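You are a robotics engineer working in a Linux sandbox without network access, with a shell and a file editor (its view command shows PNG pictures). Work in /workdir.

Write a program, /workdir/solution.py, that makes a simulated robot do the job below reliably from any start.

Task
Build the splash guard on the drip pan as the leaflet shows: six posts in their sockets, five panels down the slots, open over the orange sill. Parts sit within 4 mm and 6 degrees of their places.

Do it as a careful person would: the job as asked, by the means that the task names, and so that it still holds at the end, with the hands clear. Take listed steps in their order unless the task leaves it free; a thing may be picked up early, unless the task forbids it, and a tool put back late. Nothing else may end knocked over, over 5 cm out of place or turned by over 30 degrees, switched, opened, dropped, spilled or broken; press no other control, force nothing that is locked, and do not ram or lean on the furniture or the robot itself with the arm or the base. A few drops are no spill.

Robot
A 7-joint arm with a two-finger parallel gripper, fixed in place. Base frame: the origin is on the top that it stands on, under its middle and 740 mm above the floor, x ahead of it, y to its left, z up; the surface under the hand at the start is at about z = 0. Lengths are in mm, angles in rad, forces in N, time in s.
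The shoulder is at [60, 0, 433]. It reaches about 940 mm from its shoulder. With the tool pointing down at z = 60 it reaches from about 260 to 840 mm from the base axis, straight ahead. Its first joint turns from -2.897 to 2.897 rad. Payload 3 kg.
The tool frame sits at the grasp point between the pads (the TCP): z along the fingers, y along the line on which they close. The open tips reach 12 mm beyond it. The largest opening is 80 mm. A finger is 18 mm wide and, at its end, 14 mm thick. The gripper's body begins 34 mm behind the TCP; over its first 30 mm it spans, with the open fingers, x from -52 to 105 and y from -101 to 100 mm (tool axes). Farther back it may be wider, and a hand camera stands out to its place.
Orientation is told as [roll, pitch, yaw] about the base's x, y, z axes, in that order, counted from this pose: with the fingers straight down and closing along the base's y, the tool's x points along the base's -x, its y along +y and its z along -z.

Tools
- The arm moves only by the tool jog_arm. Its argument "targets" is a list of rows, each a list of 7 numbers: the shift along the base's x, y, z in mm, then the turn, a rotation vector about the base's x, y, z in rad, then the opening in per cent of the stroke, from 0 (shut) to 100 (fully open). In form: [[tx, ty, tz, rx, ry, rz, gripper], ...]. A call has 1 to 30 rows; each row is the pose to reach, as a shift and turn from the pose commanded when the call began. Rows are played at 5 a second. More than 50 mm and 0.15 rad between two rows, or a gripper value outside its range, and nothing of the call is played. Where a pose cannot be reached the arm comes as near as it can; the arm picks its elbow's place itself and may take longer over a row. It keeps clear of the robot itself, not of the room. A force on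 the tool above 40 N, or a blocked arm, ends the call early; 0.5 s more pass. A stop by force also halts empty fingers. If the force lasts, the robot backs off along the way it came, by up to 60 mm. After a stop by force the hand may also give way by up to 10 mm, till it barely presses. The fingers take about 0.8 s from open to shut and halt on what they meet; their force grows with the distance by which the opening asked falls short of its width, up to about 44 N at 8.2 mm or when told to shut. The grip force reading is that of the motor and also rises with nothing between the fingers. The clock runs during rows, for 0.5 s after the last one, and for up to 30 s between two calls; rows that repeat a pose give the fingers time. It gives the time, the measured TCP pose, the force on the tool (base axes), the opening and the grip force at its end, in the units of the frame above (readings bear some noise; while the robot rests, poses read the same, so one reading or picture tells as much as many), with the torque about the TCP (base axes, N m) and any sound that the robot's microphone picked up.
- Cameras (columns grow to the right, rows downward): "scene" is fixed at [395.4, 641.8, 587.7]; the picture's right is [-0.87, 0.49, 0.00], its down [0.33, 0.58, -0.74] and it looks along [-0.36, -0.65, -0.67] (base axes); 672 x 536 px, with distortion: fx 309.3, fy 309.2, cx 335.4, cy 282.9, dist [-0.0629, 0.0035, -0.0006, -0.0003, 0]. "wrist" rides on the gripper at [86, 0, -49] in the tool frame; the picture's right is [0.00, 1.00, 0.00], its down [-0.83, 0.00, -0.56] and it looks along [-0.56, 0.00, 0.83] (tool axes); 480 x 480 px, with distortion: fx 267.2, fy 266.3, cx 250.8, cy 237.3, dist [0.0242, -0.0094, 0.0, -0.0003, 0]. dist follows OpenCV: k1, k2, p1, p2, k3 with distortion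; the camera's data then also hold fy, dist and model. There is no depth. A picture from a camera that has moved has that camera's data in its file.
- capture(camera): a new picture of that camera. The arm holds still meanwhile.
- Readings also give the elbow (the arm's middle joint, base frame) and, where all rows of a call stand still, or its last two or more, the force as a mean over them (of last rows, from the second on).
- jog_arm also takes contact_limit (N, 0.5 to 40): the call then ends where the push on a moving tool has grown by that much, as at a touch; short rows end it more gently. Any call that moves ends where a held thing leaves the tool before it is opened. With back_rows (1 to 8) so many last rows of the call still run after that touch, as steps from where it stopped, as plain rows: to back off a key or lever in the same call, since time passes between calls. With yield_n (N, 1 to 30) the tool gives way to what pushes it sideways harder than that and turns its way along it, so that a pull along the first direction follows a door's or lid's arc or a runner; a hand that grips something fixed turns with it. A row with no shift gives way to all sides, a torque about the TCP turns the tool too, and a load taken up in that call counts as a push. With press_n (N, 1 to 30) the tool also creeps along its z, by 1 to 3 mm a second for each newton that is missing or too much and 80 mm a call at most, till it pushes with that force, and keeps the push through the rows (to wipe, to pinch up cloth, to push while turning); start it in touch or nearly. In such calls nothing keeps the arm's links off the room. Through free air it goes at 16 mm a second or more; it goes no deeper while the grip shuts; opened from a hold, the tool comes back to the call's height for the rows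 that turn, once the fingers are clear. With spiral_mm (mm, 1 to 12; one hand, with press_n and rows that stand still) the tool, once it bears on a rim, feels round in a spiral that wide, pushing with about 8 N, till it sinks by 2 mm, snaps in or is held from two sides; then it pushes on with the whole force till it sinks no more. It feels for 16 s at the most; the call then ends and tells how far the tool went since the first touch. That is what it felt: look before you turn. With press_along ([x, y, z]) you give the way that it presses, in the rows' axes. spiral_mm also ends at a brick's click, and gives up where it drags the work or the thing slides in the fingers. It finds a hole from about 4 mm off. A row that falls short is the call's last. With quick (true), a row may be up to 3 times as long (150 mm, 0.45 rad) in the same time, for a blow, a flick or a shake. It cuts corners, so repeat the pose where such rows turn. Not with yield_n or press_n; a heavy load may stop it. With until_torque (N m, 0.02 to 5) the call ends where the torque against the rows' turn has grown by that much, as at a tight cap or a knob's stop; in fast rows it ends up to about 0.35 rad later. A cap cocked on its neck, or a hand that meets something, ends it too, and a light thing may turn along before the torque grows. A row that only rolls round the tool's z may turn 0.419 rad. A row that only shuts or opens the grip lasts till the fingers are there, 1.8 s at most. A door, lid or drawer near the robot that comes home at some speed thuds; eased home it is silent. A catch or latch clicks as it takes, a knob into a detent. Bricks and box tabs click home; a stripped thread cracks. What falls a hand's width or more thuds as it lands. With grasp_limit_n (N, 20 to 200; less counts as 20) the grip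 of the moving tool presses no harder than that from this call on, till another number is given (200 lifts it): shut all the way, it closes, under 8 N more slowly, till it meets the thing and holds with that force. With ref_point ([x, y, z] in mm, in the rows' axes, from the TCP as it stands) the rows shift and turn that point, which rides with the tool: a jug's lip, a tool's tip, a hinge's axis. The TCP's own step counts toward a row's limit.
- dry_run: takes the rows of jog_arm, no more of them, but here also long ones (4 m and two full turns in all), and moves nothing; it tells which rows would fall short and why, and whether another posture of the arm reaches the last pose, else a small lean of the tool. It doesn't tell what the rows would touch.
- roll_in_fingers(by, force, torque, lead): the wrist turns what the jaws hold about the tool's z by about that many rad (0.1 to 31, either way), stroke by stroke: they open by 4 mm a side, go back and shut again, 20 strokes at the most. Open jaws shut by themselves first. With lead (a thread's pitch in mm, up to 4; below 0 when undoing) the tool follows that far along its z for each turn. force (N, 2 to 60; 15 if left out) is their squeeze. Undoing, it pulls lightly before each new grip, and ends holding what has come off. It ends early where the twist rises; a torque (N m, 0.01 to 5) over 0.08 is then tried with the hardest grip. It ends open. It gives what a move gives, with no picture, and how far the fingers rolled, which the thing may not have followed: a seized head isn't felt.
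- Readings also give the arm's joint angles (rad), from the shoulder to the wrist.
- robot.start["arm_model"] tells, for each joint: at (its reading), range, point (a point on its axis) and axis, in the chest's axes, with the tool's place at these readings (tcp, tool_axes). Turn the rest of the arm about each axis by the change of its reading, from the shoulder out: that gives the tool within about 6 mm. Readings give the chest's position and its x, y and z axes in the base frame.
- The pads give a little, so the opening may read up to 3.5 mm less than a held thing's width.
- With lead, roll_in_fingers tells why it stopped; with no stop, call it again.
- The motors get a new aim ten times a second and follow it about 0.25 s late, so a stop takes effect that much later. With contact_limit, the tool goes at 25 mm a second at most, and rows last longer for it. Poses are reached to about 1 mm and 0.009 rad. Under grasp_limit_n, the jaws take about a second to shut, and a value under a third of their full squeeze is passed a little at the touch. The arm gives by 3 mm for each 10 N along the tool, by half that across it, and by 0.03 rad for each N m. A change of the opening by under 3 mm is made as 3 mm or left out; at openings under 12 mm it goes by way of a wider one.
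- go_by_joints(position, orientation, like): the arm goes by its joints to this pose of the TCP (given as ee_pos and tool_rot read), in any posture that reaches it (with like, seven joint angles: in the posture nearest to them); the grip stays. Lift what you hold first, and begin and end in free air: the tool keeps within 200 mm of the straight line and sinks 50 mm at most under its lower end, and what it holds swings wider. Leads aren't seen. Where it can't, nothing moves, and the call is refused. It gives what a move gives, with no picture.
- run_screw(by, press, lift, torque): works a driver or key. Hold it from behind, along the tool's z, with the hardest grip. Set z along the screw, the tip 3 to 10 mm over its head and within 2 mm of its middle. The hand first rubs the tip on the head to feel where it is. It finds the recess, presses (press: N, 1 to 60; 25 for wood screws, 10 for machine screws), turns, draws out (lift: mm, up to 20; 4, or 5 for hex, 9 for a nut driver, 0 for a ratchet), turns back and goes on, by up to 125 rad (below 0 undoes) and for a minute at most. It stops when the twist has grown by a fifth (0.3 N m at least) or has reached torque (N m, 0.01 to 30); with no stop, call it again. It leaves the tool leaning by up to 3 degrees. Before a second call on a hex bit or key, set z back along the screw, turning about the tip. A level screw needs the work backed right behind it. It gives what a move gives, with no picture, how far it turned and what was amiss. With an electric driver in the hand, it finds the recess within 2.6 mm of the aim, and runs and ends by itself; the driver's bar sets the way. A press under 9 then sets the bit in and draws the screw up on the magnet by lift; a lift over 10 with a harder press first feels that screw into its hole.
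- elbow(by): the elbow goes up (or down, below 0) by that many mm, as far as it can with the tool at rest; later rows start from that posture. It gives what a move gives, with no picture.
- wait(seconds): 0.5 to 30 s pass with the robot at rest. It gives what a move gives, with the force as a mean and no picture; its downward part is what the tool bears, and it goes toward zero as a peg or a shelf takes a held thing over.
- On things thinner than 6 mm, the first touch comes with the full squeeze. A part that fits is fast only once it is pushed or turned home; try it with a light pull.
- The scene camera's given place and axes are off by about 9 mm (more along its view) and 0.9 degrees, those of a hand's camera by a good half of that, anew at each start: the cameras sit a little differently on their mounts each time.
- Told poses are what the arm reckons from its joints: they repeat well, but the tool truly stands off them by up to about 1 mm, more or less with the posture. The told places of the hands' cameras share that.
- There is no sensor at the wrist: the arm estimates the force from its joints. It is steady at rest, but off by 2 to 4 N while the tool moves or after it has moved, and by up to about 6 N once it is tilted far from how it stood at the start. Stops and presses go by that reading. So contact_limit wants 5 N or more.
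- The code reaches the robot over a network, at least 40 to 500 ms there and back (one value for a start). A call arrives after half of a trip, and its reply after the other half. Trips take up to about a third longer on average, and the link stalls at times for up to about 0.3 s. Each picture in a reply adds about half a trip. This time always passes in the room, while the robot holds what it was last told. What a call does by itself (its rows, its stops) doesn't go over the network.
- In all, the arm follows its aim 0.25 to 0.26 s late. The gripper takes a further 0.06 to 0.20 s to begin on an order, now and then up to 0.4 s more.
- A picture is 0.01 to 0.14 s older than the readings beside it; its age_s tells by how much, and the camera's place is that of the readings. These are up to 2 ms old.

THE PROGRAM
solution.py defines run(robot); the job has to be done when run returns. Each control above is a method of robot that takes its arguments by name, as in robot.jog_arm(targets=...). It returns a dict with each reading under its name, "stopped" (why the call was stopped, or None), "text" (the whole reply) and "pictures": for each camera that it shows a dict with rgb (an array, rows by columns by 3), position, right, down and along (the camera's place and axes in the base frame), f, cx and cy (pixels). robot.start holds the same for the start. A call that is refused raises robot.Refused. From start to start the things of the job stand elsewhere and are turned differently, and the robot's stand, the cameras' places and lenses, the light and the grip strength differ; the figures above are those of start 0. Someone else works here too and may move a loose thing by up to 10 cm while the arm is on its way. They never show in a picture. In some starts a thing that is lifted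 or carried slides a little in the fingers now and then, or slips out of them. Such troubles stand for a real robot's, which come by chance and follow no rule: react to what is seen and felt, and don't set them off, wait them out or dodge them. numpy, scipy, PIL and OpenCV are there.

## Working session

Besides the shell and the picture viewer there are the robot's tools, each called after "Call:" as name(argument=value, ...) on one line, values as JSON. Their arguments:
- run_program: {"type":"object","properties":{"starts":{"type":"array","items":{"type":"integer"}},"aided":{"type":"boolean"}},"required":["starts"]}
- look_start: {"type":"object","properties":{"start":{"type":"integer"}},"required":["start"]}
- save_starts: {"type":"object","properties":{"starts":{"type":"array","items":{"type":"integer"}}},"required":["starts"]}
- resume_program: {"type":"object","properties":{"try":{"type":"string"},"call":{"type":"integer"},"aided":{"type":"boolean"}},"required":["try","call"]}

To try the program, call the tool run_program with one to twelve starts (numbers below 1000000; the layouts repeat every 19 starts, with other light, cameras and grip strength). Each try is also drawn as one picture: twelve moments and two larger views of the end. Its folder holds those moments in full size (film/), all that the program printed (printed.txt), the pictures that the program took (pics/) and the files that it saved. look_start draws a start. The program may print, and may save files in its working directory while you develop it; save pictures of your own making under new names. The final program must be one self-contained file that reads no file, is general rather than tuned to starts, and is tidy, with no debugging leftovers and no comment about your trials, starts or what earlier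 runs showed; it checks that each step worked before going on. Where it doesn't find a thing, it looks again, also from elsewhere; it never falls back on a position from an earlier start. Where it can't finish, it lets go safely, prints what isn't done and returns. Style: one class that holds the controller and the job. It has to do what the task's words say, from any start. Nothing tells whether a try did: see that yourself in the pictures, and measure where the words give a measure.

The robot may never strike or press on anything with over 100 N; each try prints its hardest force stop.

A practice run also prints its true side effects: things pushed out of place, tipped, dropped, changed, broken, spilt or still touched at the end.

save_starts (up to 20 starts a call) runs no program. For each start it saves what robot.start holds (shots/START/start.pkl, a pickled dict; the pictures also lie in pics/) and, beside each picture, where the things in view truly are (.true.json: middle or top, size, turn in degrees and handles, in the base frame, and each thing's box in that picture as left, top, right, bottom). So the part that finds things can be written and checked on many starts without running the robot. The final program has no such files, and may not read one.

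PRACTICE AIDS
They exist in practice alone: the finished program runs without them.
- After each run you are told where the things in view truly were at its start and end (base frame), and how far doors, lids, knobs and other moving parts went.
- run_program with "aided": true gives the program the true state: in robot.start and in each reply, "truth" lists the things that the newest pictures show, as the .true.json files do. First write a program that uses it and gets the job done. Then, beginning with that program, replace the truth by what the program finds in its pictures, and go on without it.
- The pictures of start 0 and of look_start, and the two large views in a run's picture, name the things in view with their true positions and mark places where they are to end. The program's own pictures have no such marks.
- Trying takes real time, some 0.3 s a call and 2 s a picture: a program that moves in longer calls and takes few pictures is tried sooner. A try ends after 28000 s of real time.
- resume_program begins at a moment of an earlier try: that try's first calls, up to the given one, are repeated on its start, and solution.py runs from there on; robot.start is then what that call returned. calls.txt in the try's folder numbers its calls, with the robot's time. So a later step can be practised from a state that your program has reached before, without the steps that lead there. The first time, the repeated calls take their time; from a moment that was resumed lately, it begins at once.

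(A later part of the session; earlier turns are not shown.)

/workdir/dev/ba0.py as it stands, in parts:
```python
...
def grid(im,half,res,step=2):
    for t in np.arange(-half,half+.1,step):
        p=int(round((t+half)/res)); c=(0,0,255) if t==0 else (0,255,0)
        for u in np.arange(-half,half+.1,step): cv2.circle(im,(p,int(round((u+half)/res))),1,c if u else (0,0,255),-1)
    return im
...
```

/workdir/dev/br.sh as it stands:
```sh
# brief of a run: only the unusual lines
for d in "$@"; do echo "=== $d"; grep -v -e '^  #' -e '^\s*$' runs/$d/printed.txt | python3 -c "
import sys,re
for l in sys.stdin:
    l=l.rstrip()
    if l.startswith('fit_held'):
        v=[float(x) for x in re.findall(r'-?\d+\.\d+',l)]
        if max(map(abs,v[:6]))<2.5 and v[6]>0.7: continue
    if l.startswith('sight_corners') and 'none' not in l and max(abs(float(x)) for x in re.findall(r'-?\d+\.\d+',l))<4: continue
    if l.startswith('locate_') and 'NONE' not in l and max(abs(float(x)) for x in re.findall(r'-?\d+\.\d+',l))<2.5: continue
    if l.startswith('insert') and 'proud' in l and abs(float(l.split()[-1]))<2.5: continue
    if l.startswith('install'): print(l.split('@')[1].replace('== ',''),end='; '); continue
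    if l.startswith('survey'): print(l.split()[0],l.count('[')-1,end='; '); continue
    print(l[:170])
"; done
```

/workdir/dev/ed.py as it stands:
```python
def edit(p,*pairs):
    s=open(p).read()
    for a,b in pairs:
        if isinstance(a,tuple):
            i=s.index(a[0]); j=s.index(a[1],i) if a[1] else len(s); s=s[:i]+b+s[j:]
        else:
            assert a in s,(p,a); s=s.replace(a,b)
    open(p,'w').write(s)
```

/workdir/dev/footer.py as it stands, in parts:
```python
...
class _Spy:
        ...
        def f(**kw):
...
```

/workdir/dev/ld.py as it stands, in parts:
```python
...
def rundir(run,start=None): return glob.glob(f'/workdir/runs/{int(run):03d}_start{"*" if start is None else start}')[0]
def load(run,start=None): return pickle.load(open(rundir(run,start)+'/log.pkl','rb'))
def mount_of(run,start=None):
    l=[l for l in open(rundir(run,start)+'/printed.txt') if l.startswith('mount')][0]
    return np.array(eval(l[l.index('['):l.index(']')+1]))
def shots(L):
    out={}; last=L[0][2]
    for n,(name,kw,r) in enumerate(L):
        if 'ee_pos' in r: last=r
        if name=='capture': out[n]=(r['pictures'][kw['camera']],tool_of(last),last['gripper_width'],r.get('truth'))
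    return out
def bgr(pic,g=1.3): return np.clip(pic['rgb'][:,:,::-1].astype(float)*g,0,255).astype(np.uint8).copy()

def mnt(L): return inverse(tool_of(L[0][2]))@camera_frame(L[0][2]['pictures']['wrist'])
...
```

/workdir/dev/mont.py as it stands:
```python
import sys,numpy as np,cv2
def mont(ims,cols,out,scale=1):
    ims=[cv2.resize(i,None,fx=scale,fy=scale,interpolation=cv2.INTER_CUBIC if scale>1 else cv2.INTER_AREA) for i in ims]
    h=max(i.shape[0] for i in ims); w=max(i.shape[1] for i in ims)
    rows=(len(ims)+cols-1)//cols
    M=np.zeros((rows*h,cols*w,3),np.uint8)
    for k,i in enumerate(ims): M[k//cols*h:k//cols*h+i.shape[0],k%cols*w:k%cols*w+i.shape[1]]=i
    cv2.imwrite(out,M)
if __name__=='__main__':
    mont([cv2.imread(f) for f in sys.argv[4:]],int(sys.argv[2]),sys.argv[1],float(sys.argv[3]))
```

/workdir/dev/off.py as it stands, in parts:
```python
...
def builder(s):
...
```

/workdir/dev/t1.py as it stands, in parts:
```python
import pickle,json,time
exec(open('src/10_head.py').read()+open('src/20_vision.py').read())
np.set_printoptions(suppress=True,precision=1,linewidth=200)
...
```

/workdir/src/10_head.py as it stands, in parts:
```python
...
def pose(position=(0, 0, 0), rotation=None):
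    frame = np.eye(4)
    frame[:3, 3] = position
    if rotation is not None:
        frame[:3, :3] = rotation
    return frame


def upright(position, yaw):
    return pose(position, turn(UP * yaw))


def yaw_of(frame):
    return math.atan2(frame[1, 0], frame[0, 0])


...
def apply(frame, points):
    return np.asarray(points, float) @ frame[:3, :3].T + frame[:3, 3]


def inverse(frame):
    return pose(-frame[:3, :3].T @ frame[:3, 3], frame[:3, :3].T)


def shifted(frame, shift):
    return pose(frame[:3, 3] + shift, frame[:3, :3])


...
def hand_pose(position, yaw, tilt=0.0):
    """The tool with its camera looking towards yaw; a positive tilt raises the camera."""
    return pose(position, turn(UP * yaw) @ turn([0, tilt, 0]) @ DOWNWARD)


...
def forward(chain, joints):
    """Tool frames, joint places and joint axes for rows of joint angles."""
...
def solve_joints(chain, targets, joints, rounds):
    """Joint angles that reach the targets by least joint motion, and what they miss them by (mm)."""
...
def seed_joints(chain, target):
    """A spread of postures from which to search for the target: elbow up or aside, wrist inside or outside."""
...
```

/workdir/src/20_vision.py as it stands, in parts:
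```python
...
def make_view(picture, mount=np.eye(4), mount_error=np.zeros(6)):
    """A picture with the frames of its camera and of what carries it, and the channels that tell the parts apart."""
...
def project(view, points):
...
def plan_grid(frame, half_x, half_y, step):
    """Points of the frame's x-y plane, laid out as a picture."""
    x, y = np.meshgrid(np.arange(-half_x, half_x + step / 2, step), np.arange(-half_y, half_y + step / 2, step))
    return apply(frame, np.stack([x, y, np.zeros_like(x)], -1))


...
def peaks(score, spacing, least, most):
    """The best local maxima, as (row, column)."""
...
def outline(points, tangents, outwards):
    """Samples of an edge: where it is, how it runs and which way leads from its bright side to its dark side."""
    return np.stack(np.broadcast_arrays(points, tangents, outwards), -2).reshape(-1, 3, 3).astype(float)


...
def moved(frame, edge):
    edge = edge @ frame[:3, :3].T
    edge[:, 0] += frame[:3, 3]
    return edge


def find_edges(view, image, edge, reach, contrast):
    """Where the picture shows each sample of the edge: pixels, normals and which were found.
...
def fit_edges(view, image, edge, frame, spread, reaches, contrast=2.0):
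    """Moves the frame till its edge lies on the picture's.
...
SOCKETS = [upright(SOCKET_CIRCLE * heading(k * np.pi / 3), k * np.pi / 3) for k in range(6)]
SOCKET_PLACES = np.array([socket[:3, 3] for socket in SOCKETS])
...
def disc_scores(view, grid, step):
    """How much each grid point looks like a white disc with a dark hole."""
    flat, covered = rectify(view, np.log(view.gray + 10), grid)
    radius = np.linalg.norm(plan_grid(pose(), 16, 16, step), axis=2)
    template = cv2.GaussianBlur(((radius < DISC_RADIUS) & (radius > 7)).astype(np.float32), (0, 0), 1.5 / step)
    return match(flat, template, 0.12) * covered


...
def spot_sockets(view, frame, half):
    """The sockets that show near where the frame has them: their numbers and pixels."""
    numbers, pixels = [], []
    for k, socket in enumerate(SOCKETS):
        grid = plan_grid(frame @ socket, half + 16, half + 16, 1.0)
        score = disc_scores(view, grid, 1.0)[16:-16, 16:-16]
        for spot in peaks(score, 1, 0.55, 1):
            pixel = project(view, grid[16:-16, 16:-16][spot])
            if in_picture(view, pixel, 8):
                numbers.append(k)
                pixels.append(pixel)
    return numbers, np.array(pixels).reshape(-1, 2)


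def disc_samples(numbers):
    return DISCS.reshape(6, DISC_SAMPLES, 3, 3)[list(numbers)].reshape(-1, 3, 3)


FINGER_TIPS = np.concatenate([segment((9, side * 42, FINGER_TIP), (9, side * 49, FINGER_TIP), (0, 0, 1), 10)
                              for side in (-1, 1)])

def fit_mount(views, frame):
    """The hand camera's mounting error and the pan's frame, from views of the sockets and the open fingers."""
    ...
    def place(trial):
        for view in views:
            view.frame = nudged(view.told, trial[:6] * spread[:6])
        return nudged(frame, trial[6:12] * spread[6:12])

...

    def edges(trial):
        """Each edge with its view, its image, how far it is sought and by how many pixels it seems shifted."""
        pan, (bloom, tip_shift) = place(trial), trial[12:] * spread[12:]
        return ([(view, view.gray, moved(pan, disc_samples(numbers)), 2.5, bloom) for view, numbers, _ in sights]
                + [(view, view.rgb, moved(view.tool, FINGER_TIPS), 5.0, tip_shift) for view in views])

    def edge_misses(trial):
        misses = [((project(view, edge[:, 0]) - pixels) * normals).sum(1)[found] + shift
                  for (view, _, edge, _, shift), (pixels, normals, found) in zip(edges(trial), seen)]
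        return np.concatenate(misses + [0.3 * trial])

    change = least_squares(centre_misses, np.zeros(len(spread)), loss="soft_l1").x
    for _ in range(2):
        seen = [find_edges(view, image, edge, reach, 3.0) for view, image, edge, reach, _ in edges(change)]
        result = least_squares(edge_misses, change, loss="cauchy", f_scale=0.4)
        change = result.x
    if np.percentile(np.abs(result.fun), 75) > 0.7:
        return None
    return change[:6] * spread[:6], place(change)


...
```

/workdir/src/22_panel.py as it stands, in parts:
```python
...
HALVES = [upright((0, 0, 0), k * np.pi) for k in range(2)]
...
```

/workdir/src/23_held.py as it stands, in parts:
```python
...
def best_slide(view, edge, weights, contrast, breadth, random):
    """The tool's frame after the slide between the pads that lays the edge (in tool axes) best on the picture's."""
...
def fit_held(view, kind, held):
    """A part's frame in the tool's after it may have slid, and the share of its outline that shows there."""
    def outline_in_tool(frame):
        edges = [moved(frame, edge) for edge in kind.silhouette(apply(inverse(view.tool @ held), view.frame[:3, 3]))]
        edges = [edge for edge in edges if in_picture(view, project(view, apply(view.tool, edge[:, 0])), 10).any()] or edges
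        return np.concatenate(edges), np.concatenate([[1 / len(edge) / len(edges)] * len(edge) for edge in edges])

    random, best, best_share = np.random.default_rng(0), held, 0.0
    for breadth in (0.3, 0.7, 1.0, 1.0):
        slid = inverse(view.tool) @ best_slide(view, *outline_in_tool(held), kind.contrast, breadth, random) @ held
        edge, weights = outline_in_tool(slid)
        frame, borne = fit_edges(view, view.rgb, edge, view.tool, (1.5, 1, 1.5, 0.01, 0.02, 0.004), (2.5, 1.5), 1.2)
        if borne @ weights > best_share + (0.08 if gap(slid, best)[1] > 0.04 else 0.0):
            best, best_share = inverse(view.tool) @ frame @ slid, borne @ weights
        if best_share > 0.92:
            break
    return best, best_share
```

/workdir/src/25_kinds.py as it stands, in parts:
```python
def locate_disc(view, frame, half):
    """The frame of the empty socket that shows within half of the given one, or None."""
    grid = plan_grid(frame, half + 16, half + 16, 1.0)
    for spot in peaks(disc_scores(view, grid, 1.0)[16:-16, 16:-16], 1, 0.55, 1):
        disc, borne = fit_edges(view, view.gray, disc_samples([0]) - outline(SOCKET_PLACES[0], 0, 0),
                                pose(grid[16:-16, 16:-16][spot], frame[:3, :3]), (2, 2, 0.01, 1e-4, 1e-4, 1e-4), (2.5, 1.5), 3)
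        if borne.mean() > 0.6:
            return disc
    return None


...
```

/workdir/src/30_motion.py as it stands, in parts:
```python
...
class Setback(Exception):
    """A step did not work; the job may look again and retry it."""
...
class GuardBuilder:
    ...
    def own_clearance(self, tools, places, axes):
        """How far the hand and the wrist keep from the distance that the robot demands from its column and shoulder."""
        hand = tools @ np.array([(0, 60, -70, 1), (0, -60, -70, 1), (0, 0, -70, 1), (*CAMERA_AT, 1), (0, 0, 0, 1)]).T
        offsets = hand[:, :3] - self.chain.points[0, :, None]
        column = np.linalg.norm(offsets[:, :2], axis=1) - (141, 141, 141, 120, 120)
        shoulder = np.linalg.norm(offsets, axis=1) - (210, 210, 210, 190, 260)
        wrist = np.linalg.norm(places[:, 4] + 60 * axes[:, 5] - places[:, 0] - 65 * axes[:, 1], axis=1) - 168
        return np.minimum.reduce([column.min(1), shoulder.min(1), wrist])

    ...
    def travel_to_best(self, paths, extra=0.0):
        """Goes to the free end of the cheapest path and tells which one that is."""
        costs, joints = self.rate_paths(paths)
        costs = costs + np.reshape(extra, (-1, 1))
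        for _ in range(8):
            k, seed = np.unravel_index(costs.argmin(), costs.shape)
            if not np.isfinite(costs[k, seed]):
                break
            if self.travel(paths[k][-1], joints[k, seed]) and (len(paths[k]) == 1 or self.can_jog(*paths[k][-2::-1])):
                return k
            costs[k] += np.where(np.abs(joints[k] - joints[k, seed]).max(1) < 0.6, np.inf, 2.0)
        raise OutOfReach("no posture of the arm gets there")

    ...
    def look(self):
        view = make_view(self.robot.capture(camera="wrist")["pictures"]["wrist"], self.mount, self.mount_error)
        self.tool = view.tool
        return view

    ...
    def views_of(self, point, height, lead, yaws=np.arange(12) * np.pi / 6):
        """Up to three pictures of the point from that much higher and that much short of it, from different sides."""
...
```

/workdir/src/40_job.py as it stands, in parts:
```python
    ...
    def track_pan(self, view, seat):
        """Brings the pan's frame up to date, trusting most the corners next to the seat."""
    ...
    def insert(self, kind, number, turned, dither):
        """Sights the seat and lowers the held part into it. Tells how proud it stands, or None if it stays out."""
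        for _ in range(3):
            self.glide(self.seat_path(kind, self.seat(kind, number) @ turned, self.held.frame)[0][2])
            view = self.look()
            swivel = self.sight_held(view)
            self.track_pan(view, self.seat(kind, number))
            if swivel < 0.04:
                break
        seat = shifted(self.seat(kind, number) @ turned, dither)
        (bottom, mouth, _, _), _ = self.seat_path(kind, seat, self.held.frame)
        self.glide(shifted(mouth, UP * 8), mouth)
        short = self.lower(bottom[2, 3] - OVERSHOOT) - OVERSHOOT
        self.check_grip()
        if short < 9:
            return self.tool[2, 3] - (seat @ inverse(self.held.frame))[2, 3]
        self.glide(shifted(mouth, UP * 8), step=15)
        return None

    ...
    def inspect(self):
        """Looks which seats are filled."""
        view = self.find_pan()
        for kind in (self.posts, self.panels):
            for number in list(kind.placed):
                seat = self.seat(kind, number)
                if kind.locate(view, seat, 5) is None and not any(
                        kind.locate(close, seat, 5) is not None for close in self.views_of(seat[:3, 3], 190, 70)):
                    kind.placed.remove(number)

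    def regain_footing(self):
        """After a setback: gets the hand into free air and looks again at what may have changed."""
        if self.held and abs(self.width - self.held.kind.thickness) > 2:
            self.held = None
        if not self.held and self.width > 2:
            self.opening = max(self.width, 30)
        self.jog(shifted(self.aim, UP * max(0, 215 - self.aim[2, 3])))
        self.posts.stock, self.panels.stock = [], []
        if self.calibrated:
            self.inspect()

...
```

```bash
cd /workdir; sed -i "s/if l.startswith('install'): print(l.split('@')\[1\].replace('== ',''),end='; '); continue/if l.startswith('install'): print(l.split('@')[1].split()[0]+l.split()[2][1],end=' '); continue\n    if l.startswith(('mount','cpu','find_pan','inspect')): continue/; s/print(l\[:170\])/print(l[:130])/" dev/br.sh; sh dev/br.sh 019_start21 019_start27 019_start23 019_start24 019_start25 019_start22 019_start26; sh dev/br.sh 019_start52 | head -16;  python3 dev/slides.py runs/019*
```

```text
=== 019_start21
survey_holder@13 6; ODD 21 ['stopped in row 4: the held thing left the tool; the commanded pose is now the measured one']
Setback: stopped in row 4: the held thing left the tool; the commanded pose is now the measured one
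survey_holder@26 6; 46o 65o 85o 104o 125o 146o survey_rack@149 5; fit_held@165 top [-0.4, 0.0, -1.2] low [-2.9, -0.3, -1.1] share 0.96 tilt -2 x -1
171a 190a fit_held@199 top [1.8, 0.4, -2.8] low [0.5, 0.3, -2.8] share 0.92 tilt -0 x -18
209a fit_held@223 top [4.1, -0.1, -0.8] low [3.8, -0.1, -0.8] share 0.91 tilt 1 x 18
229a ODD 240 ['heard: thud', 'stopped: the held thing left the tool; the commanded pose is now the measured one']
Setback: the held thing left the tool; the commanded pose is now the measured one
survey_rack@248 0; Setback: no panel is left in the stock
survey_rack@257 0; Setback: no panel is left in the stock
survey_rack@265 0; Setback: no panel is left in the stock
survey_rack@274 0; Setback: no panel is left in the stock
=== 019_start27
survey_holder@13 6; 34o 53o 73o 93o 113o sight_corners@128 none
Setback: the pan is not where it was
sight_corners@137 none
Setback: the pan is not where it was
sight_corners@146 none
Setback: the pan is not where it was
sight_corners@155 none
Setback: the pan is not where it was
sight_corners@164 none
Setback: the pan is not where it was
sight_corners@173 none
Setback: the pan is not where it was
=== 019_start23
survey_holder@13 6; 32o 51o 70o 90o 110o 131o survey_rack@133 5; 152a locate_panel@171 NONE
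Setback: the panel is not seen in its seat
survey_rack@176 3; 196a locate_panel@216 NONE
Setback: the panel is not seen in its seat
survey_rack@221 1; locate_panel@240 NONE
Setback: the panel is not seen in its seat
=== 019_start24
survey_holder@13 6; 32o 52o 71o 90o 110o 134o survey_rack@138 5; 158a 178a 203a 228a 251a === 019_start25
survey_holder@13 6; 33o 52o sight_corners@66 4:[0.2, 5.5] 5:[0.9, 4.9]
72o sight_corners@86 0:[2.6, -4.8] 1:[2.2, -4.8]
92o sight_corners@108 2:[-0.7, 5.2] 3:[-0.4, 5.0]
114o 136o survey_rack@138 5; sight_corners@152 0:[-2.7, 1.1] 4:[-4.0, 0.6] 5:[-3.9, 0.5]
158a fit_held@172 top [3.9, 0.2, 1.0] low [4.8, 0.1, 1.0] share 0.92 tilt 0 x 2
sight_corners@172 0:[1.2, -4.9] 1:[1.9, -4.7] 5:[1.2, -4.5]
178a sight_corners@195 2:[1.2, 5.0] 3:[0.7, 5.0] 4:[0.3, 5.1]
201a fit_held@213 top [3.4, -0.7, -0.8] low [3.3, -1.0, -0.8] share 1.00 tilt 0 x 0
224a fit_held@233 top [-1.6, -2.0, -1.1] low [-3.6, -2.3, -3.0] share 0.95 tilt 42 x 31
sight_corners@237 3:[-4.0, 3.8] 4:[-4.5, 4.2]
insert@239 proud 27.5
press_home@244 1.3
246a === 019_start22
survey_holder@13 6; 33o 53o 73o fit_held@83 top [1.3, 0.2, -1.1] low [2.1, -0.3, -1.1] share 0.66 tilt -0 x -0
fit_held@87 top [-0.2, 0.0, 0.2] low [-0.1, -0.0, 0.2] share 0.60 tilt -1 x 1
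93o 113o 134o survey_rack@137 5; fit_held@152 top [-1.3, -0.1, -0.3] low [-3.2, 0.1, -0.3] share 0.85 tilt -1 x 0
158a fit_held@167 top [0.2, 0.3, 1.3] low [3.3, 0.5, 1.3] share 0.92 tilt -0 x -0
fit_held@172 top [1.8, -0.1, 0.3] low [-5.0, -0.2, 0.3] share 0.93 tilt -2 x 0
180a 201a 221a locate_panel@240 NONE
Setback: the panel is not seen in its seat
=== 019_start26
survey_holder@15 6; 34o 53o fit_held@66 top [0.1, -0.0, -0.1] low [0.5, 0.2, -0.1] share 0.62 tilt 1 x -0
72o 96o locate_post@118 [0.0, -0.0, -0.0] [0.0, 0.0, -2.6]
118o 139o survey_rack@142 4; 163a 183a 203a 226a survey_rack@229 1; 251a === 019_start52
survey_holder@13 6; 33o 52o 72o 92o 113o 133o survey_rack@136 5; 157a 176a 195a 215a DRY 219 would fall short: row 4 (row 4: the arm would meet the robot's body; short by 11.0 mm and 0.0 rad; no clear posture reache
DRY 221 would fall short: row 4 (row 4: the arm would meet the robot's body; short by 32.0 mm and 0.0 rad; no clear posture reache
DRY 226 would fall short: row 4 (row 4: the arm would meet the robot's body; short by 17.0 mm and 0.0 rad; no clear posture reache
DRY 228 would fall short: row 4 (row 4: the arm would meet the robot's body; short by 11.0 mm and 0.0 rad; no clear posture reache
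DRY 230 would fall short: row 3, 4 (row 3: the arm would meet the robot's body; short by 4.0 mm and 0.0 rad; no clear posture reac
DRY 235 would fall short: row 4 (row 4: the arm would meet the robot's body; short by 17.0 mm and 0.0 rad; no clear posture reache
DRY 237 would fall short: row 4 (row 4: the arm would meet the robot's body; short by 11.0 mm and 0.0 rad; no clear posture reache
DRY 242 would fall short: row 3 (row 3: the arm would meet the robot's body; short by 7.0 mm and 0.0 rad; another posture of the a
Setback: no posture of the arm gets there
survey_rack@248 1; DRY 251 would fall short: row 4 (row 4: the arm would meet the robot's body; short by 11.0 mm and 0.0 rad; no clear posture reache
DRY 253 would fall short: row 3, 4 (row 3: the arm would meet the robot's body; short by 5.0 mm and 0.0 rad; no clear posture reac
DRY 258 would fall short: row 4 (row 4: the arm would meet the robot's body; short by 16.0 mm and 0.0 rad; no clear posture reache
DRY 260 would fall short: row 4 (row 4: the arm would meet the robot's body; short by 11.0 mm and 0.0 rad; no clear posture reache
DRY 262 would fall short: row 3, 4 (row 3: the arm would meet the robot's body; short by 5.0 mm and 0.0 rad; no clear posture reac
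DRY 267 would fall short: row 4 (row 4: the arm would meet the robot's body; short by 16.0 mm and 0.0 rad; no clear posture reache
019_start21 21 rms [0.9 0.4 1.  1.4 0.4 1.2]
   158 panel before [-1.5  0.3 -0.3] after [-1.1 -0.1 -2.4] tilt true 0 believed 0->2
   180 panel before [-1.2 -0.7 -0.6] after [-2.5 -1.2 -1.6] tilt true 0 believed 0->1
   184 panel before [-2.4 -0.5 -1.6] after [-2.3 -0.4  0.3] tilt true 1 believed 0->0
   199 panel before [-0.3  0.1  0. ] after [-1.5 -0.3  2.8] tilt true 0 believed 0->1
   203 panel before [-1.1 -0.3  3. ] after [-0.9 -0.3  2.5] tilt true 1 believed 0->0
   223 panel before [ 0.2 -0.1 -0. ] after [-3.8  0.   0.7] tilt true 1 believed 0->0
019_start22 23 rms [0.9 0.5 0.9 0.8 0.6 0.9]
   148 panel before [-0.9  0.  -0.8] after [-2.4 -0.3 -0.7] tilt true 0 believed 0->1
   152 panel before [-2.7 -0.3  0.2] after [-0.5 -0.3  0.5] tilt true 1 believed 0->1
   167 panel before [-0.2 -0.7 -0.7] after [-1.7 -1.1 -2. ] tilt true 0 believed 0->2
   172 panel before [-1.3 -0.8 -2.1] after [-0.1 -0.6 -2.4] tilt true 2 believed 0->4
019_start23 22 rms [1.1 0.9 0.4 0.7 1.  0.5]
   142 panel before [-2.4 -0.2 -0.3] after [-0.  -0.6 -1.1] tilt true 0 believed 0->0
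   230 panel before [-2.3 -0.4 -0.6] after [-0.4 -0.7  0.3] tilt true 0 believed 0->0
019_start24 22 rms [1.2 0.5 0.6 1.1 0.6 0.6]
019_start25 22 rms [1.3 0.9 1.  1.1 0.7 0.9]
   172 panel before [1.  0.5 1.2] after [-3.3  0.3  0.2] tilt true 0 believed 0->1
   213 panel before [ 3.2 -1.1  0.3] after [-0.2 -0.3  1.1] tilt true 0 believed 0->0
   233 panel before [-4.1 -2.  -3.6] after [-1.6  0.2 -1.7] tilt true 0 believed 0->2
019_start26 22 rms [0.7 0.4 0.5 0.5 0.4 0.7]
019_start27 17 rms [0.7 0.3 0.5 0.8 0.4 0.5]
019_start52 20 rms [1.  0.4 0.5 1.  0.4 0.7]
```

```bash
cd /workdir && sed -n '/#23[4-9] /p;/#240 /p' runs/019_start21/printed.txt | cut -c1-140; grep -A1 '#23[89] ' runs/019_start21/printed.txt | grep fit_; grep mount runs/019_start25/printed.txt; python3 - <<'E'
exec(open('/workdir/dev/ld.py').read())
ims=[]
for st,n in ((27,128),(23,171),(22,240),(21,238),(21,248),(21,244)):
    S=shots(load(19,st)); n=min(S,key=lambda k:abs(k-n)); ims.append(bgr(S[n][0],1.1))
    if st==21: print(n,[t for t in S[n][3] if 'panel' in t['name']][:1])
cv2.imwrite('/tmp/m.png',np.vstack([np.hstack(ims[:3]),np.hstack(ims[3:])]))
E
```

```text
  #234 capture {'camera': 'wrist'}
  #235 jog t=415.1 p=[81.8, -223.2, 109.5] F=[-0.2, 0.8, 2.2] w=25.9 q=[0.41, -0.53, -2.36, 2.81, -0.1, 0.62, 0.57] 
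  #236 jog t=417.6 p=[81.3, -223.3, 79.1] F=[0.8, 0.9, 1.0] w=25.9 q=[0.52, -0.63, -2.5, 2.77, -0.18, 0.55, 0.6] 
  #237 jog t=419.4 p=[81.2, -223.3, 79.0] F=[0.9, 0.9, 1.1] w=3.0 q=[0.52, -0.63, -2.5, 2.77, -0.18, 0.55, 0.6] 
  #238 jog t=421.6 p=[89.1, -298.3, 207.2] F=[-0.5, 1.2, 2.1] w=3.0 q=[0.17, -0.28, -1.92, 2.67, 0.2, 0.98, 0.51] 
  #239 capture {'camera': 'wrist'}
  #240 go_ t=425.0 p=[156.3, -260.8, 222.0] F=[1.2, 2.6, 2.0] w=0.0 q=[0.78, 0.33, -2.07, 2.86, 0.81, 0.96, -0.11] dq=0.51 the held thing le
fit_held@239 top [0.9, 0.2, 0.1] low [1.0, 0.2, 0.2] share 0.92 tilt 42 x 31
mount [-0.8406, 5.1553, 11.2445, -0.004, 0.0115, -0.0159] [443.79  59.18  32.  ] -12.9826661652727
239 [{'name': 'guard panel', 'centre': [113.0, -275.0, 176.0], 'size': [125.0, 3.0, 80.0], 'yaw': -135.0, 'tilt': 0, 'foot_top_z': [136.0, 216.0]}]
248 [{'name': 'guard panel', 'centre': [129.0, -269.0, 28.0], 'size': [125.0, 3.0, 80.0], 'yaw': -115.0, 'tilt': 85, 'foot_top_z': [8.0, 49.0]}]
244 [{'name': 'guard panel', 'centre': [129.0, -269.0, 28.0], 'size': [125.0, 3.0, 80.0], 'yaw': -115.0, 'tilt': 85, 'foot_top_z': [8.0, 49.0]}]
```

View /tmp/m.png

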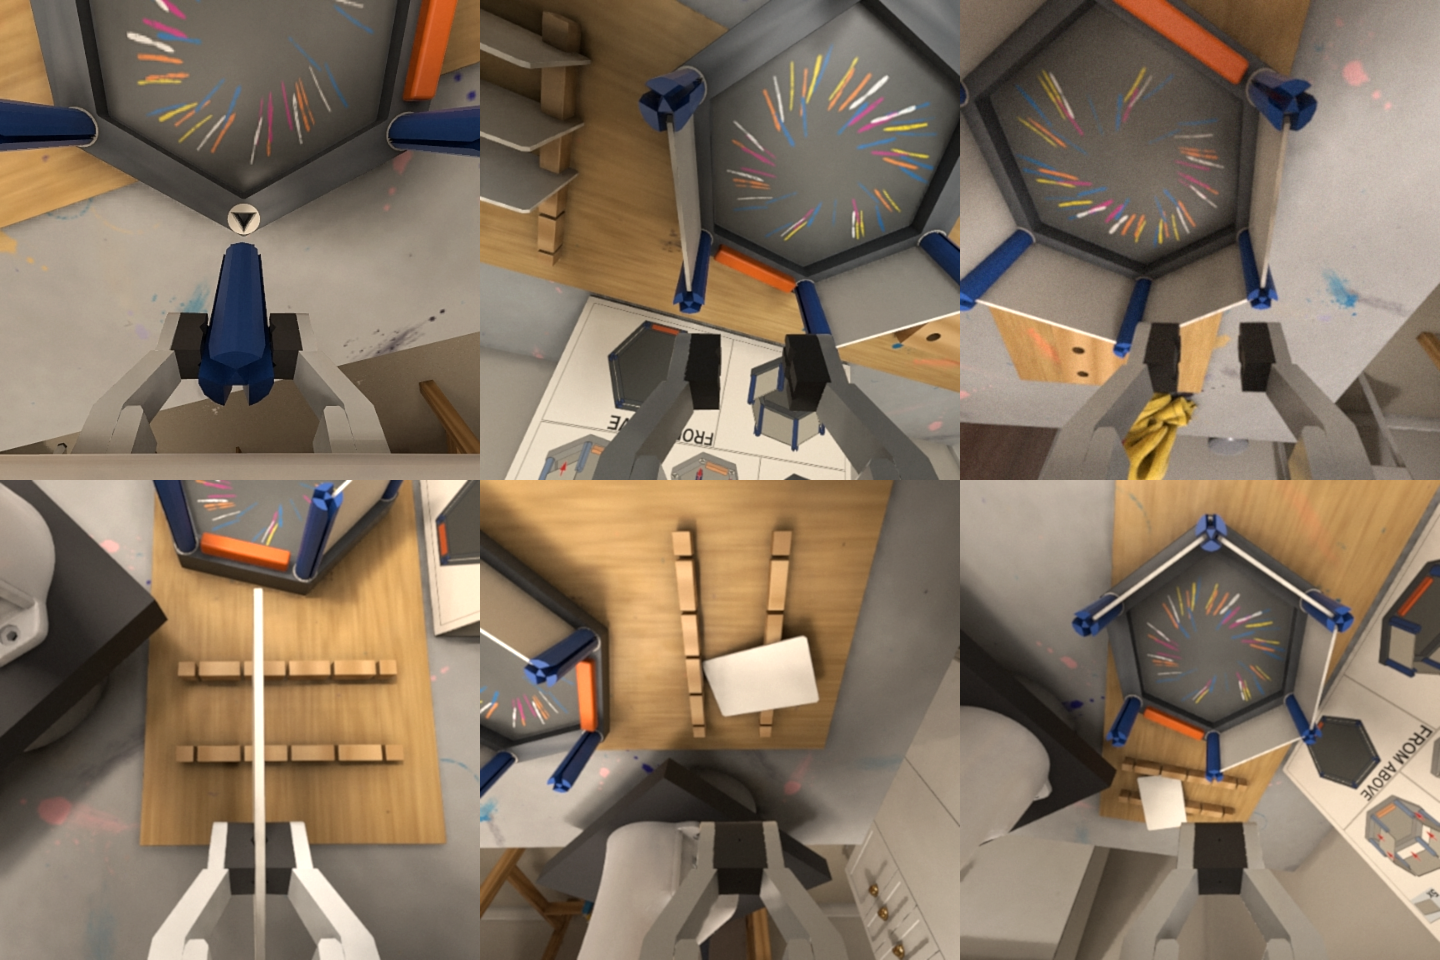

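```bash
cd /workdir && python3 - <<'E'
exec(open('dev/ed.py').read())
edit('src/23_held.py',(("    random, best, best_share =",None),'''    def refine(frame):
        edge, weights = outline_in_tool(frame)
        tool, borne = fit_edges(view, view.rgb, edge, view.tool, (1.5, 1, 1.5, 0.01, 0.015, 0.004), (2.5, 1.5), 1.2)
        return inverse(view.tool) @ tool @ frame, borne @ weights

    random, (best, best_share) = np.random.default_rng(0), refine(held)
    for breadth in (0.25, 0.5, 1.0, 1.0):
        if best_share > 0.84:
            break
        slide = inverse(view.tool) @ best_slide(view, *outline_in_tool(held), kind.contrast, breadth, random)
        frame, share = refine(slide @ held)
        if share > best_share + 0.08:
            best, best_share = frame, share
    return best, best_share


'''))
E
cat > /tmp/a.py <<'E'
exec(open('/workdir/dev/ld.py').read())
L=load(19,27); S=shots(L); N=pickle.load(open(rundir(19,27)+'/notes.pkl','rb')); pan=[n for n in N if n[0]=='installed'][-1][4]
for n in (128,137):
  v=make_view(S[n][0],mnt(L),mount_of(19,27))
  for k in range(6):
    fr=pan@SOCKETS[k]; grid=plan_grid(fr,24,24,1.); sc=disc_scores(v,grid,1.)[16:-16,16:-16]
    if sc.max()>.3:
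        spot=np.unravel_index(sc.argmax(),sc.shape)
        d,b=fit_edges(v,v.gray,disc_samples([0])-outline(SOCKET_PLACES[0],0,0),pose(grid[16:-16,16:-16][spot],fr[:3,:3]),(2,2,.01,1e-4,1e-4,1e-4),(2.5,1.5),3)
        print(k,sc.max(),spot,b.mean(),''.join('#' if x else '.' for x in b))
L=load(19,25); S=shots(L); ns=sorted(S); print(ns[:8])
ims=[]
m=mount_of(19,25)
for n in ns[1:5]:
    v=make_view(S[n][0],mnt(L),m); im=bgr(S[n][0],1.1)
    for p in project(v,apply(v.tool,FINGER_TIPS[:,0])): cv2.circle(im,tuple(int(x) for x in p.round()),0,(0,0,255))
    ims.append(im)
cv2.imwrite('/tmp/m.png',np.vstack([np.hstack(ims[:2]),np.hstack(ims[2:])]))
E
python3 /tmp/a.py; grep -h mount runs/019*/printed.txt | cut -c1-70; grep -h -A0 'sight_corners' runs/019_start25/printed.txt | head -12
```

```text
4 0.5361045 (np.int64(8), np.int64(8)) 1.0 ################################
4 0.5220271 (np.int64(8), np.int64(8)) 1.0 ################################
[2, 4, 6, 8, 10, 13, 17, 22]
mount [-3.0356, -6.0278, -1.5967, -0.0059, 0.003, 0.0053] [361.2  -56.
mount [-0.1414, 0.9173, -3.3066, -0.0012, 0.0033, 0.0015] [ 449.66 -28
mount [-6.7489, -0.4613, 3.8956, -0.0005, -0.0102, -0.0051] [ 403.89 -
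mount [-2.7603, -0.7763, -9.0283, -0.0044, -0.0003, 0.0043] [ 334.24 -
mount [-0.8406, 5.1553, 11.2445, -0.004, 0.0115, -0.0159] [443.79  59.
mount [-2.0228, 6.2748, 6.2127, -0.0109, -0.0054, -0.0042] [ 401.53 -1
mount [2.7321, 3.8865, -7.9604, 0.008, 0.0136, -0.0107] [476.39 152.06
mount [0.2077, 7.0287, -2.0257, 0.0042, 0.0089, -0.0021] [383.96  72.9
sight_corners@27 0:[-1.3, 0.6] 4:[-1.9, -0.1] 5:[-1.6, -0.1]
--
sight_corners@33 0:[0.1, 0.5] 2:[-0.5, 1.5] 4:[-0.5, 0.2] 5:[-0.7, -0.1]
--
sight_corners@46 0:[1.4, -2.7] 1:[1.4, -2.5] 4:[0.9, -2.9] 5:[1.1, -2.9]
--
sight_corners@52 0:[-0.1, -0.1] 1:[-0.2, 0.2] 3:[-0.7, 0.1] 5:[-0.4, -0.4]
--
sight_corners@66 4:[0.2, 5.5] 5:[0.9, 4.9]
--
sight_corners@72 4:[0.7, -0.3] 5:[1.3, -0.0]
--
```

View /tmp/m.png

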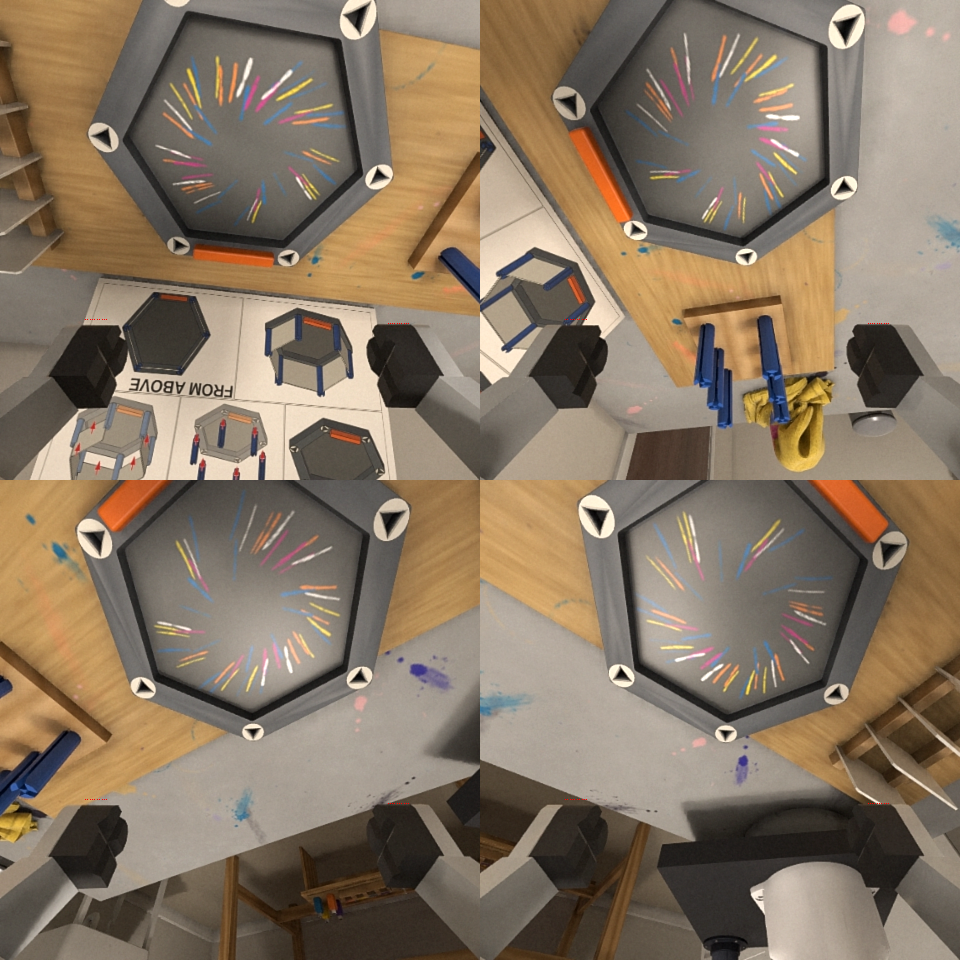

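```bash
cd /workdir && python3 - <<'E'
exec(open('dev/ed.py').read())
edit('src/20_vision.py',(("    def edges(trial):","    if np.percentile(np.abs(result.fun)"),'''    def edges(trial):
        """Each edge with its view, its image, and by how many pixels it seems shifted."""
        pan, (bloom, tip_shift) = place(trial), trial[12:] * spread[12:]
        return ([(view, view.gray, moved(pan, disc_samples(numbers)), bloom) for view, numbers, _ in sights]
                + [(views[0], fingers, moved(views[0].tool, FINGER_TIPS), tip_shift)])

    def edge_misses(trial):
        misses = [((project(view, edge[:, 0]) - pixels) * normals).sum(1)[found] + shift
                  for (view, _, edge, shift), (pixels, normals, found) in zip(edges(trial), seen)]
        return np.concatenate(misses + [0.3 * trial])

    fingers = np.mean([view.gray for view in views], 0)
    change = least_squares(centre_misses, np.zeros(len(spread)), loss="soft_l1").x
    for tip_reach, loss in ((15.0, "soft_l1"), (4.0, "cauchy")):
        seen = [find_edges(view, image, edge, tip_reach if image is fingers else 2.5, 3.0)
                for view, image, edge, _ in edges(change)]
        result = least_squares(edge_misses, change, loss=loss, f_scale=0.4)
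        change = result.x
'''),("(0, 0, 1), 10)\n","(0, 0, -1), 30)\n"))
edit('src/23_held.py',("[16:-16, 16:-16], 1, 0.55, 1)","[16:-16, 16:-16], 1, 0.35, 1)")) if "1, 0.55, 1)" in open('src/23_held.py').read() else edit('src/25_kinds.py',("[16:-16, 16:-16], 1, 0.55, 1)","[16:-16, 16:-16], 1, 0.35, 1)"))
edit('src/20_vision.py',("peaks(score, 1, 0.55, 1)","peaks(score, 1, 0.45, 1)"))
E
grep -n "borne.mean() > 0.6" src/2*; sed -i 's/if borne.mean() > 0.6:/if borne.mean() > 0.7:/' src/2*
cat > /tmp/a.py <<'E'
exec(open('/workdir/dev/ld.py').read())
for run,st in [(19,s) for s in (21,22,23,24,25,26,27,52)]+[(13,s) for s in (19,20,24,33)]+[(12,s) for s in (2,6,14)]:
    L=load(run,st); S=shots(L); m0=mount_of(run,st)
    l=[l for l in open(rundir(run,st)+'/printed.txt') if l.startswith('mount')][0]
    w=l[l.index(']')+1:].replace('[','').replace(']','').split(); pan=upright([float(x) for x in w[:3]],np.radians(float(w[3])))
    ns=sorted(S); i=[i for i in range(4) if all(np.linalg.norm(S[ns[i]][1][:3,3]-S[n][1][:3,3])<6 for n in ns[i:i+4])][0]
    V=[make_view(S[n][0],mnt(L)) for n in ns[i:i+4]]; m,p=fit_mount(V,pan)
    # consistency: all empty sockets seen later against the true pan
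    E={0:[],1:[]}
    for n in ns[i+4:]:
        t=[t for t in S[n][3] if 'pan' in t['name'] and 'panel' not in t['name']]
        if not t or S[n][1][2,3]>200 or np.linalg.norm(S[n][1][:2,3]-pan[:2,3])>200: continue
        P=upright(np.r_[t[0]['centre'][:2],32],np.radians(t[0]['yaw']+300))
        for j,mm in enumerate((m0,m)):
            v=make_view(S[n][0],mnt(L),mm); k=np.linalg.norm(apply(P,SOCKET_PLACES)-v.tool[:3,3],axis=1).argmin(); d=locate_disc(v,P@SOCKETS[k],8)
            if d is not None: E[j].append(((d[:3,3]-(P@SOCKETS[k])[:3,3])@v.tool[:3,:3])[:2])
    e=moved(V[0].tool,FINGER_TIPS); px,nr,f=find_edges(V[0],np.mean([v.gray for v in V],0),e,8,3); r=((project(V[0],e[:,0])-px)*nr).sum(1)
    print(st,(m-m0)[:3].round(1),((m-m0)[3:]*1e3).round(1),'tips',np.median(r[:30]).round(1),np.median(r[30:]).round(1),f.mean().round(2),'bias old',np.mean(E[0],0).round(1),'new',np.mean(E[1],0).round(1),len(E[1]))
E
python3 /tmp/a.py
```

```text
src/25_kinds.py:7:        if borne.mean() > 0.6:
21 [-0.1  0.   0. ] [ 0.1  0.6 -0.8] tips -2.4 -2.4 1.0 bias old [-0.1  0. ] new [-0.   0.1] 6
22 [-0. -0. -0.] [-0.   0.2 -0.2] tips -2.1 -2.1 1.0 bias old [-0.3  0.2] new [-0.3  0.2] 6
23 [-0.3 -0.1  0. ] [-0.3  0.8  0.4] tips -1.8 -1.8 1.0 bias old [0.5 0.5] new [0.6 0.4] 6
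24 [-0.1 -0.   0. ] [ 0.   0.8 -0.9] tips -2.0 -2.0 1.0 bias old [0.5 0.2] new [0.5 0.2] 6
25 [ 1.9 -0.1  0.1] [ -0.2 -13.8  20. ] tips -2.8 -2.8 1.0 bias old [-0.  -0.4] new [ 0.  -0.7] 6
26 [-0.   0.1  0. ] [ 0.2  0.1 -0.1] tips -2.4 -2.3 1.0 bias old [ 0.3 -0.2] new [ 0.3 -0.2] 6
27 [ 0. -0. -0.] [-0.1 -0.2  0.2] tips -1.1 -1.1 1.0 bias old [-0.2  0.2] new [-0.2  0.2] 11
52 [ 0.3  0.  -0. ] [ 0.  -0.8 -0. ] tips -1.4 -1.4 1.0 bias old [0.  0.3] new [0.  0.4] 6
19 [ 0.5 -0.1 -0.1] [-0.2 -1.5  0.3] tips -1.0 -1.0 1.0 bias old [ 0.4 -0.4] new [ 0.4 -0.3] 6
20 [-0.7 -0.3 -0. ] [-0.9  2.3 -0.6] tips -1.9 -1.9 1.0 bias old [ 0.1 -0.2] new [ 0.2 -0.4] 6
24 [-0.2  0.   0. ] [ 0.1  1.1 -1.2] tips -2.4 -2.5 1.0 bias old [ 0.4 -0.1] new [ 0.4 -0.1] 6
33 [ 0.3 -0.1 -0. ] [-0.3 -0.7 -1. ] tips -1.7 -1.8 1.0 bias old [-0.2  0.4] new [-0.1  0.6] 6
2 [0.1 0.  0. ] [-0.  -0.6  0.9] tips -2.1 -2.1 1.0 bias old [0.7 0.6] new [0.7 0.6] 5
6 [0.9 0.3 0.1] [ 1.  -3.3  1. ] tips -2.3 -2.4 1.0 bias old [0.2 0.2] new [0.  0.5] 6
14 [-0.   0.2  0. ] [ 0.7  0.3 -0.4] tips -1.7 -1.8 1.0 bias old [0.3 0.2] new [0.2 0.2] 6
```

```bash
cd /workdir && cat > /tmp/a.py <<'E'
exec(open('/workdir/dev/off.py').read())
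b,_,_=builder(14); part=upright((175,-129,88),math.radians(45))
ok={(0,-56,-20),(0,-56,-10),(0,-56,0),(0,56,32),(0,56,44),(0,56,55),(0,34,55),(1,-56,-45),(1,-56,-32),(1,56,15)}
rows=[]
for h,half in enumerate(HALVES):
  for tilt in (-45,-32,-20,-10,0,15,32,44,55):
    for off in (-56,-34,0,34,56):
      T=part@half@hand_pose((off,0,-9),0.,math.radians(tilt))
      seeds=seed_joints(b.chain,T); q,miss=solve_joints(b.chain,T[None],seeds,30); TT,P,A=forward(b.chain,q)
      wr=np.linalg.norm(P[:,4]+60*A[:,5]-P[:,0]-65*A[:,1],axis=1); wr=wr[miss<1].max() if (miss<1).any() else 0
      rad=lambda p: min(np.hypot(*(apply(T,(p[0],s*p[1],p[2]))[:2]-(60,0))) for s in (-1,1))
      rows.append((h,off,tilt,(h,off,tilt) in ok,wr,rad((0,60,-70)),rad((0,80,-45)),rad((86,0,-49)),apply(T,(86,0,-49))[2],*apply(T,(0,0,-70))))
R=np.array(rows); R=R[np.argsort(-R[:,5])]
print('h off tilt ok wrist hand60 hand80 cam camz  handxyz'); print(R[:34].round(0).astype(int))
E
python3 /tmp/a.py;  grep -B1 -h '#2[1-4][0-9] dry' runs/019_start52/printed.txt | grep -v '^--' | cut -c1-200 | sed 's/F=.*w=[0-9.]*//; s/would fall short//; s/the arm would meet the robot.s body/meet/'
```

```text
h off tilt ok wrist hand60 hand80 cam camz  handxyz
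[[   1   56   55    0  430  167  138  182  178   95 -209  119]
 [   0  -56  -45    0  422  161  135  236   53  100 -204  128]
 [   1   56   44    0  419  161  134  177  174  101 -203  129]
 [   0   56   55    1  402  153  124  176  178  255  -49  119]
 [   0  -56  -32    0  447  153  129  239   75  109 -195  138]
 [   1   56   32    0  447  153  129  174  166  109 -195  138]
 [   1   34   55    0  419  151  123  176  178  110 -194  119]
 [   1  -56  -45    1  464  148  121  223   53  250  -54  128]
 [   0   56   44    1  461  147  121  173  174  249  -55  129]
 [   0  -34  -45    0  409  146  120  222   53  116 -188  128]
 [   1   34   44    0  406  146  119  173  174  117 -187  129]
 [   0  -56  -20    1  396  144  123  238   96  118 -186  145]
 [   1   56   15    1  350  140  121  173  149  123 -181  147]
 [   1  -56  -32    1  427  140  116  225   75  241  -63  138]
 [   0   56   32    1  427  140  116  173  166  241  -63  138]
 [   0   34   55    1  389  139  111  173  178  240  -64  119]
 [   0  -34  -32    0  431  139  115  224   75  125 -179  138]
 [   1   34   32    0  428  139  115  173  166  125 -179  138]
 [   0  -56  -10    1  346  137  118  235  112  127 -177  148]
 [   1  -34  -45    0  454  134  108  210   53  234  -70  128]
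 [   0   34   44    0  424  134  108  173  174  233  -71  129]
 [   1  -56  -20    0  394  133  111  225   96  232  -72  145]
 [   0  -34  -20    0  384  131  110  223   96  134 -170  145]
 [   1    0   55    0  404  131  104  173  178  134 -170  119]
 [   0  -56    0    1  350  130  114  230  128  135 -169  149]
 [   1   56    0    0  351  130  114  174  128  135 -169  149]
 [   0   56   15    0  381  130  109  174  149  227  -77  147]
 [   1   34   15    0  347  128  108  175  149  138 -166  147]
 [   1  -34  -32    0  418  128  104  212   75  225  -79  138]
 [   0   34   32    0  416  128  104  174  166  225  -79  138]
 [   0    0  -45    0  398  127  102  202   53  140 -164  128]
 [   1    0   44    0  391  127  101  173  174  141 -163  129]
 [   1  -56  -10    0  369  127  107  222  112  223  -81  148]
 [   0  -34  -10    0  339  126  106  220  112  142 -162  148]]
  #218 go_ t=310.0 p=[186.9, -272.0, 207.2]  q=[-2.02, 0.07, 0.59, 2.73, 0.68, 0.99, 0.37] dq=0.01 
  #219 dry_run : row 4 (row 4: meet; short by 11.0 mm and 0.0 rad; no clear posture reaches the last pose from here; it does with the tool turned by [0.1
  #220 go_ t=311.1 p=[212.6, -258.8, 207.3]  q=[-1.96, 0.03, 0.63, 2.76, 0.77, 0.95, 0.39] dq=0.05 
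  #221 dry_run : row 4 (row 4: meet; short by 32.0 mm and 0.0 rad; no clear posture reaches the last pose from here)
  #225 go_ t=318.8 p=[184.2, -273.2, 207.3]  q=[0.51, -0.36, -2.08, 2.66, 0.44, 1.04, 0.51] dq=0.04 
  #226 dry_run : row 4 (row 4: meet; short by 17.0 mm and 0.0 rad; no clear posture reaches the last pose from here; it does with the tool turned by [0.1
  #227 go_ t=320.0 p=[186.9, -271.9, 206.9]  q=[0.52, -0.14, -1.97, 2.74, 0.59, 0.94, 0.44] dq=0.07 
  #228 dry_run : row 4 (row 4: meet; short by 11.0 mm and 0.0 rad; no clear posture reaches the last pose from here; it does with the tool turned by [0.1
  #229 go_ t=321.4 p=[212.5, -258.5, 206.6]  q=[0.8, -0.04, -2.13, 2.77, 0.76, 0.93, 0.4] dq=0.10 
  #230 dry_run : row 3, 4 (row 3: meet; short by 4.0 mm and 0.0 rad; no clear posture reaches the last pose from here)
  #234 go_ t=329.6 p=[183.9, -273.0, 207.4]  q=[-1.86, 0.18, 0.34, 2.63, 0.67, 1.17, 0.31] dq=0.04 
  #235 dry_run : row 4 (row 4: meet; short by 17.0 mm and 0.0 rad; no clear posture reaches the last pose from here; it does with the tool turned by [0.1
  #236 go_ t=331.7 p=[187.1, -272.3, 207.5]  q=[-2.52, 0.12, 1.08, 2.73, 0.62, 0.96, 0.42] dq=0.10 
  #237 dry_run : row 4 (row 4: meet; short by 11.0 mm and 0.0 rad; no clear posture reaches the last pose from here; it does with the tool turned by [0.1
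  #241 go_ t=339.8 p=[316.1, -157.1, 207.1]  q=[0.4, 0.05, -0.64, 2.75, -0.77, 0.97, -0.39] dq=0.02 
  #242 dry_run : row 3 (row 3: meet; short by 7.0 mm and 0.0 rad; another posture of the arm reaches the last pose)
```

```bash
cd /workdir && python3 - <<'E'
exec(open('dev/ed.py').read())
edit('src/30_motion.py',
('''keep from the distance that the robot demands from its column and shoulder."""''','''keep from the distance that the robot demands from its own body."""'''),
("        return np.minimum.reduce([column.min(1), shoulder.min(1), wrist])",
'''        low = np.abs(tools[:, :3] @ np.array([(0, 85, -45, 1), (0, -85, -45, 1), (95, 0, -40, 1)]).T)
        stand = (low - np.array([[150], [200], [118]])).max(1)
        return np.minimum.reduce([column.min(1), shoulder.min(1), wrist, 4 * stand.min(1)])'''),
("for _ in range(8):\n            k, seed","for _ in range(10):\n            k, seed"))
edit('src/40_job.py',
('''        view = self.look()
        self.track_pan(view, self.seat(kind, number))
        if kind.locate(view, self.seat(kind, number), 4) is None:
            raise Setback(f"the {kind.name} is not seen in its seat")
''','''        if not self.is_seated(kind, number, self.look()):
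            raise Setback(f"the {kind.name} is not seen in its seat")

    def is_seated(self, kind, number, view):
        """Whether the part shows in its seat in this view or, failing that, from close by."""
        seat = self.seat(kind, number)
        if kind.locate(view, seat, 5) is not None:
            return True
        across = yaw_of(seat) + np.array([2, -2, 1, -1, 3, -3]) * np.pi / 4
        return any(kind.locate(close, seat, 6) is not None for close in self.views_of(seat[:3, 3], 190, 70, across))
'''),
(("            for number in list(kind.placed):","    def regain_footing"),'''            kind.placed = {number for number in kind.placed if self.is_seated(kind, number, view)}

'''))
E
python3 dev/sim.py 0 1 2 5 6 14; python3 dev/h4.py | sed -n '3,6p;11,14p;29,30p'; sh dev/build.sh
```

```text
 1: left 0 legs 42 t 357 carry 52 room 21 own 16 cpu 7 
 2: left 0 legs 46 t 361 carry 53 room -14 own 12 cpu 10 
 5: left 0 legs 48 t 376 carry 60 room 17 own 16 cpu 7 
 6: left 0 legs 42 t 356 carry 51 room 16 own 5 cpu 10 
14: left 0 legs 40 t 350 carry 44 room 20 own 4 cpu 10 
 1: 0/0(1,1,n32) 0/0(1,2,n31) 0/0(1,1,n28) 0/32(2,3,n21) 0/0(1,1,n34) 0/12(2,4,n35)
    0/0(3,2,n18) 18/0(3,6,n21) 0/0(4,1,n22) 18/0(5,12,n12) 0/0(7,4,n13)
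 2: 0/0(1,2,n32) 0/0(1,2,n31) 0/22(1,2,n28) 0/0(1,1,n33) 0/42(2,6,n8) 0/32(2,1,n36)
    0/0(4,3,n16) 34/15(8,4,n7) 34/15(6,4,n8) 34/15(5,3,n9) 54/55v30(5,9,n1)
 5: 0/0(1,1,n32) 0/12(1,2,n31) 0/0(1,1,n28) 0/32(2,4,n10) 0/0(1,1,n34) 0/12(2,4,n35)
    0/0(3,2,n19) 0/0(3,1,n22) 0/0(4,10,n23) 34/0(5,13,n12) 0/0(7,4,n13)
 6: 0/0(0,2,n32) 0/0(1,1,n31) 0/22(1,2,n28) 0/0(1,0,n32) 0/22(2,2,n31) 0/0(2,1,n28)
    0/0(3,3,n18) 0/0(3,1,n19) 0/0(5,10,n19) 0/0(6,1,n15) 34/15(10,3,n3)
14: 0/0(1,2,n32) 0/0(1,1,n31) 0/12(1,4,n22) 0/0(1,1,n33) 0/42(2,2,n12) 0/22(2,1,n36)
    0/0(3,2,n18) 0/0(4,4,n21) 0/0(5,1,n17) 0/0(7,2,n15) 52/44v30(10,9,n1)
```

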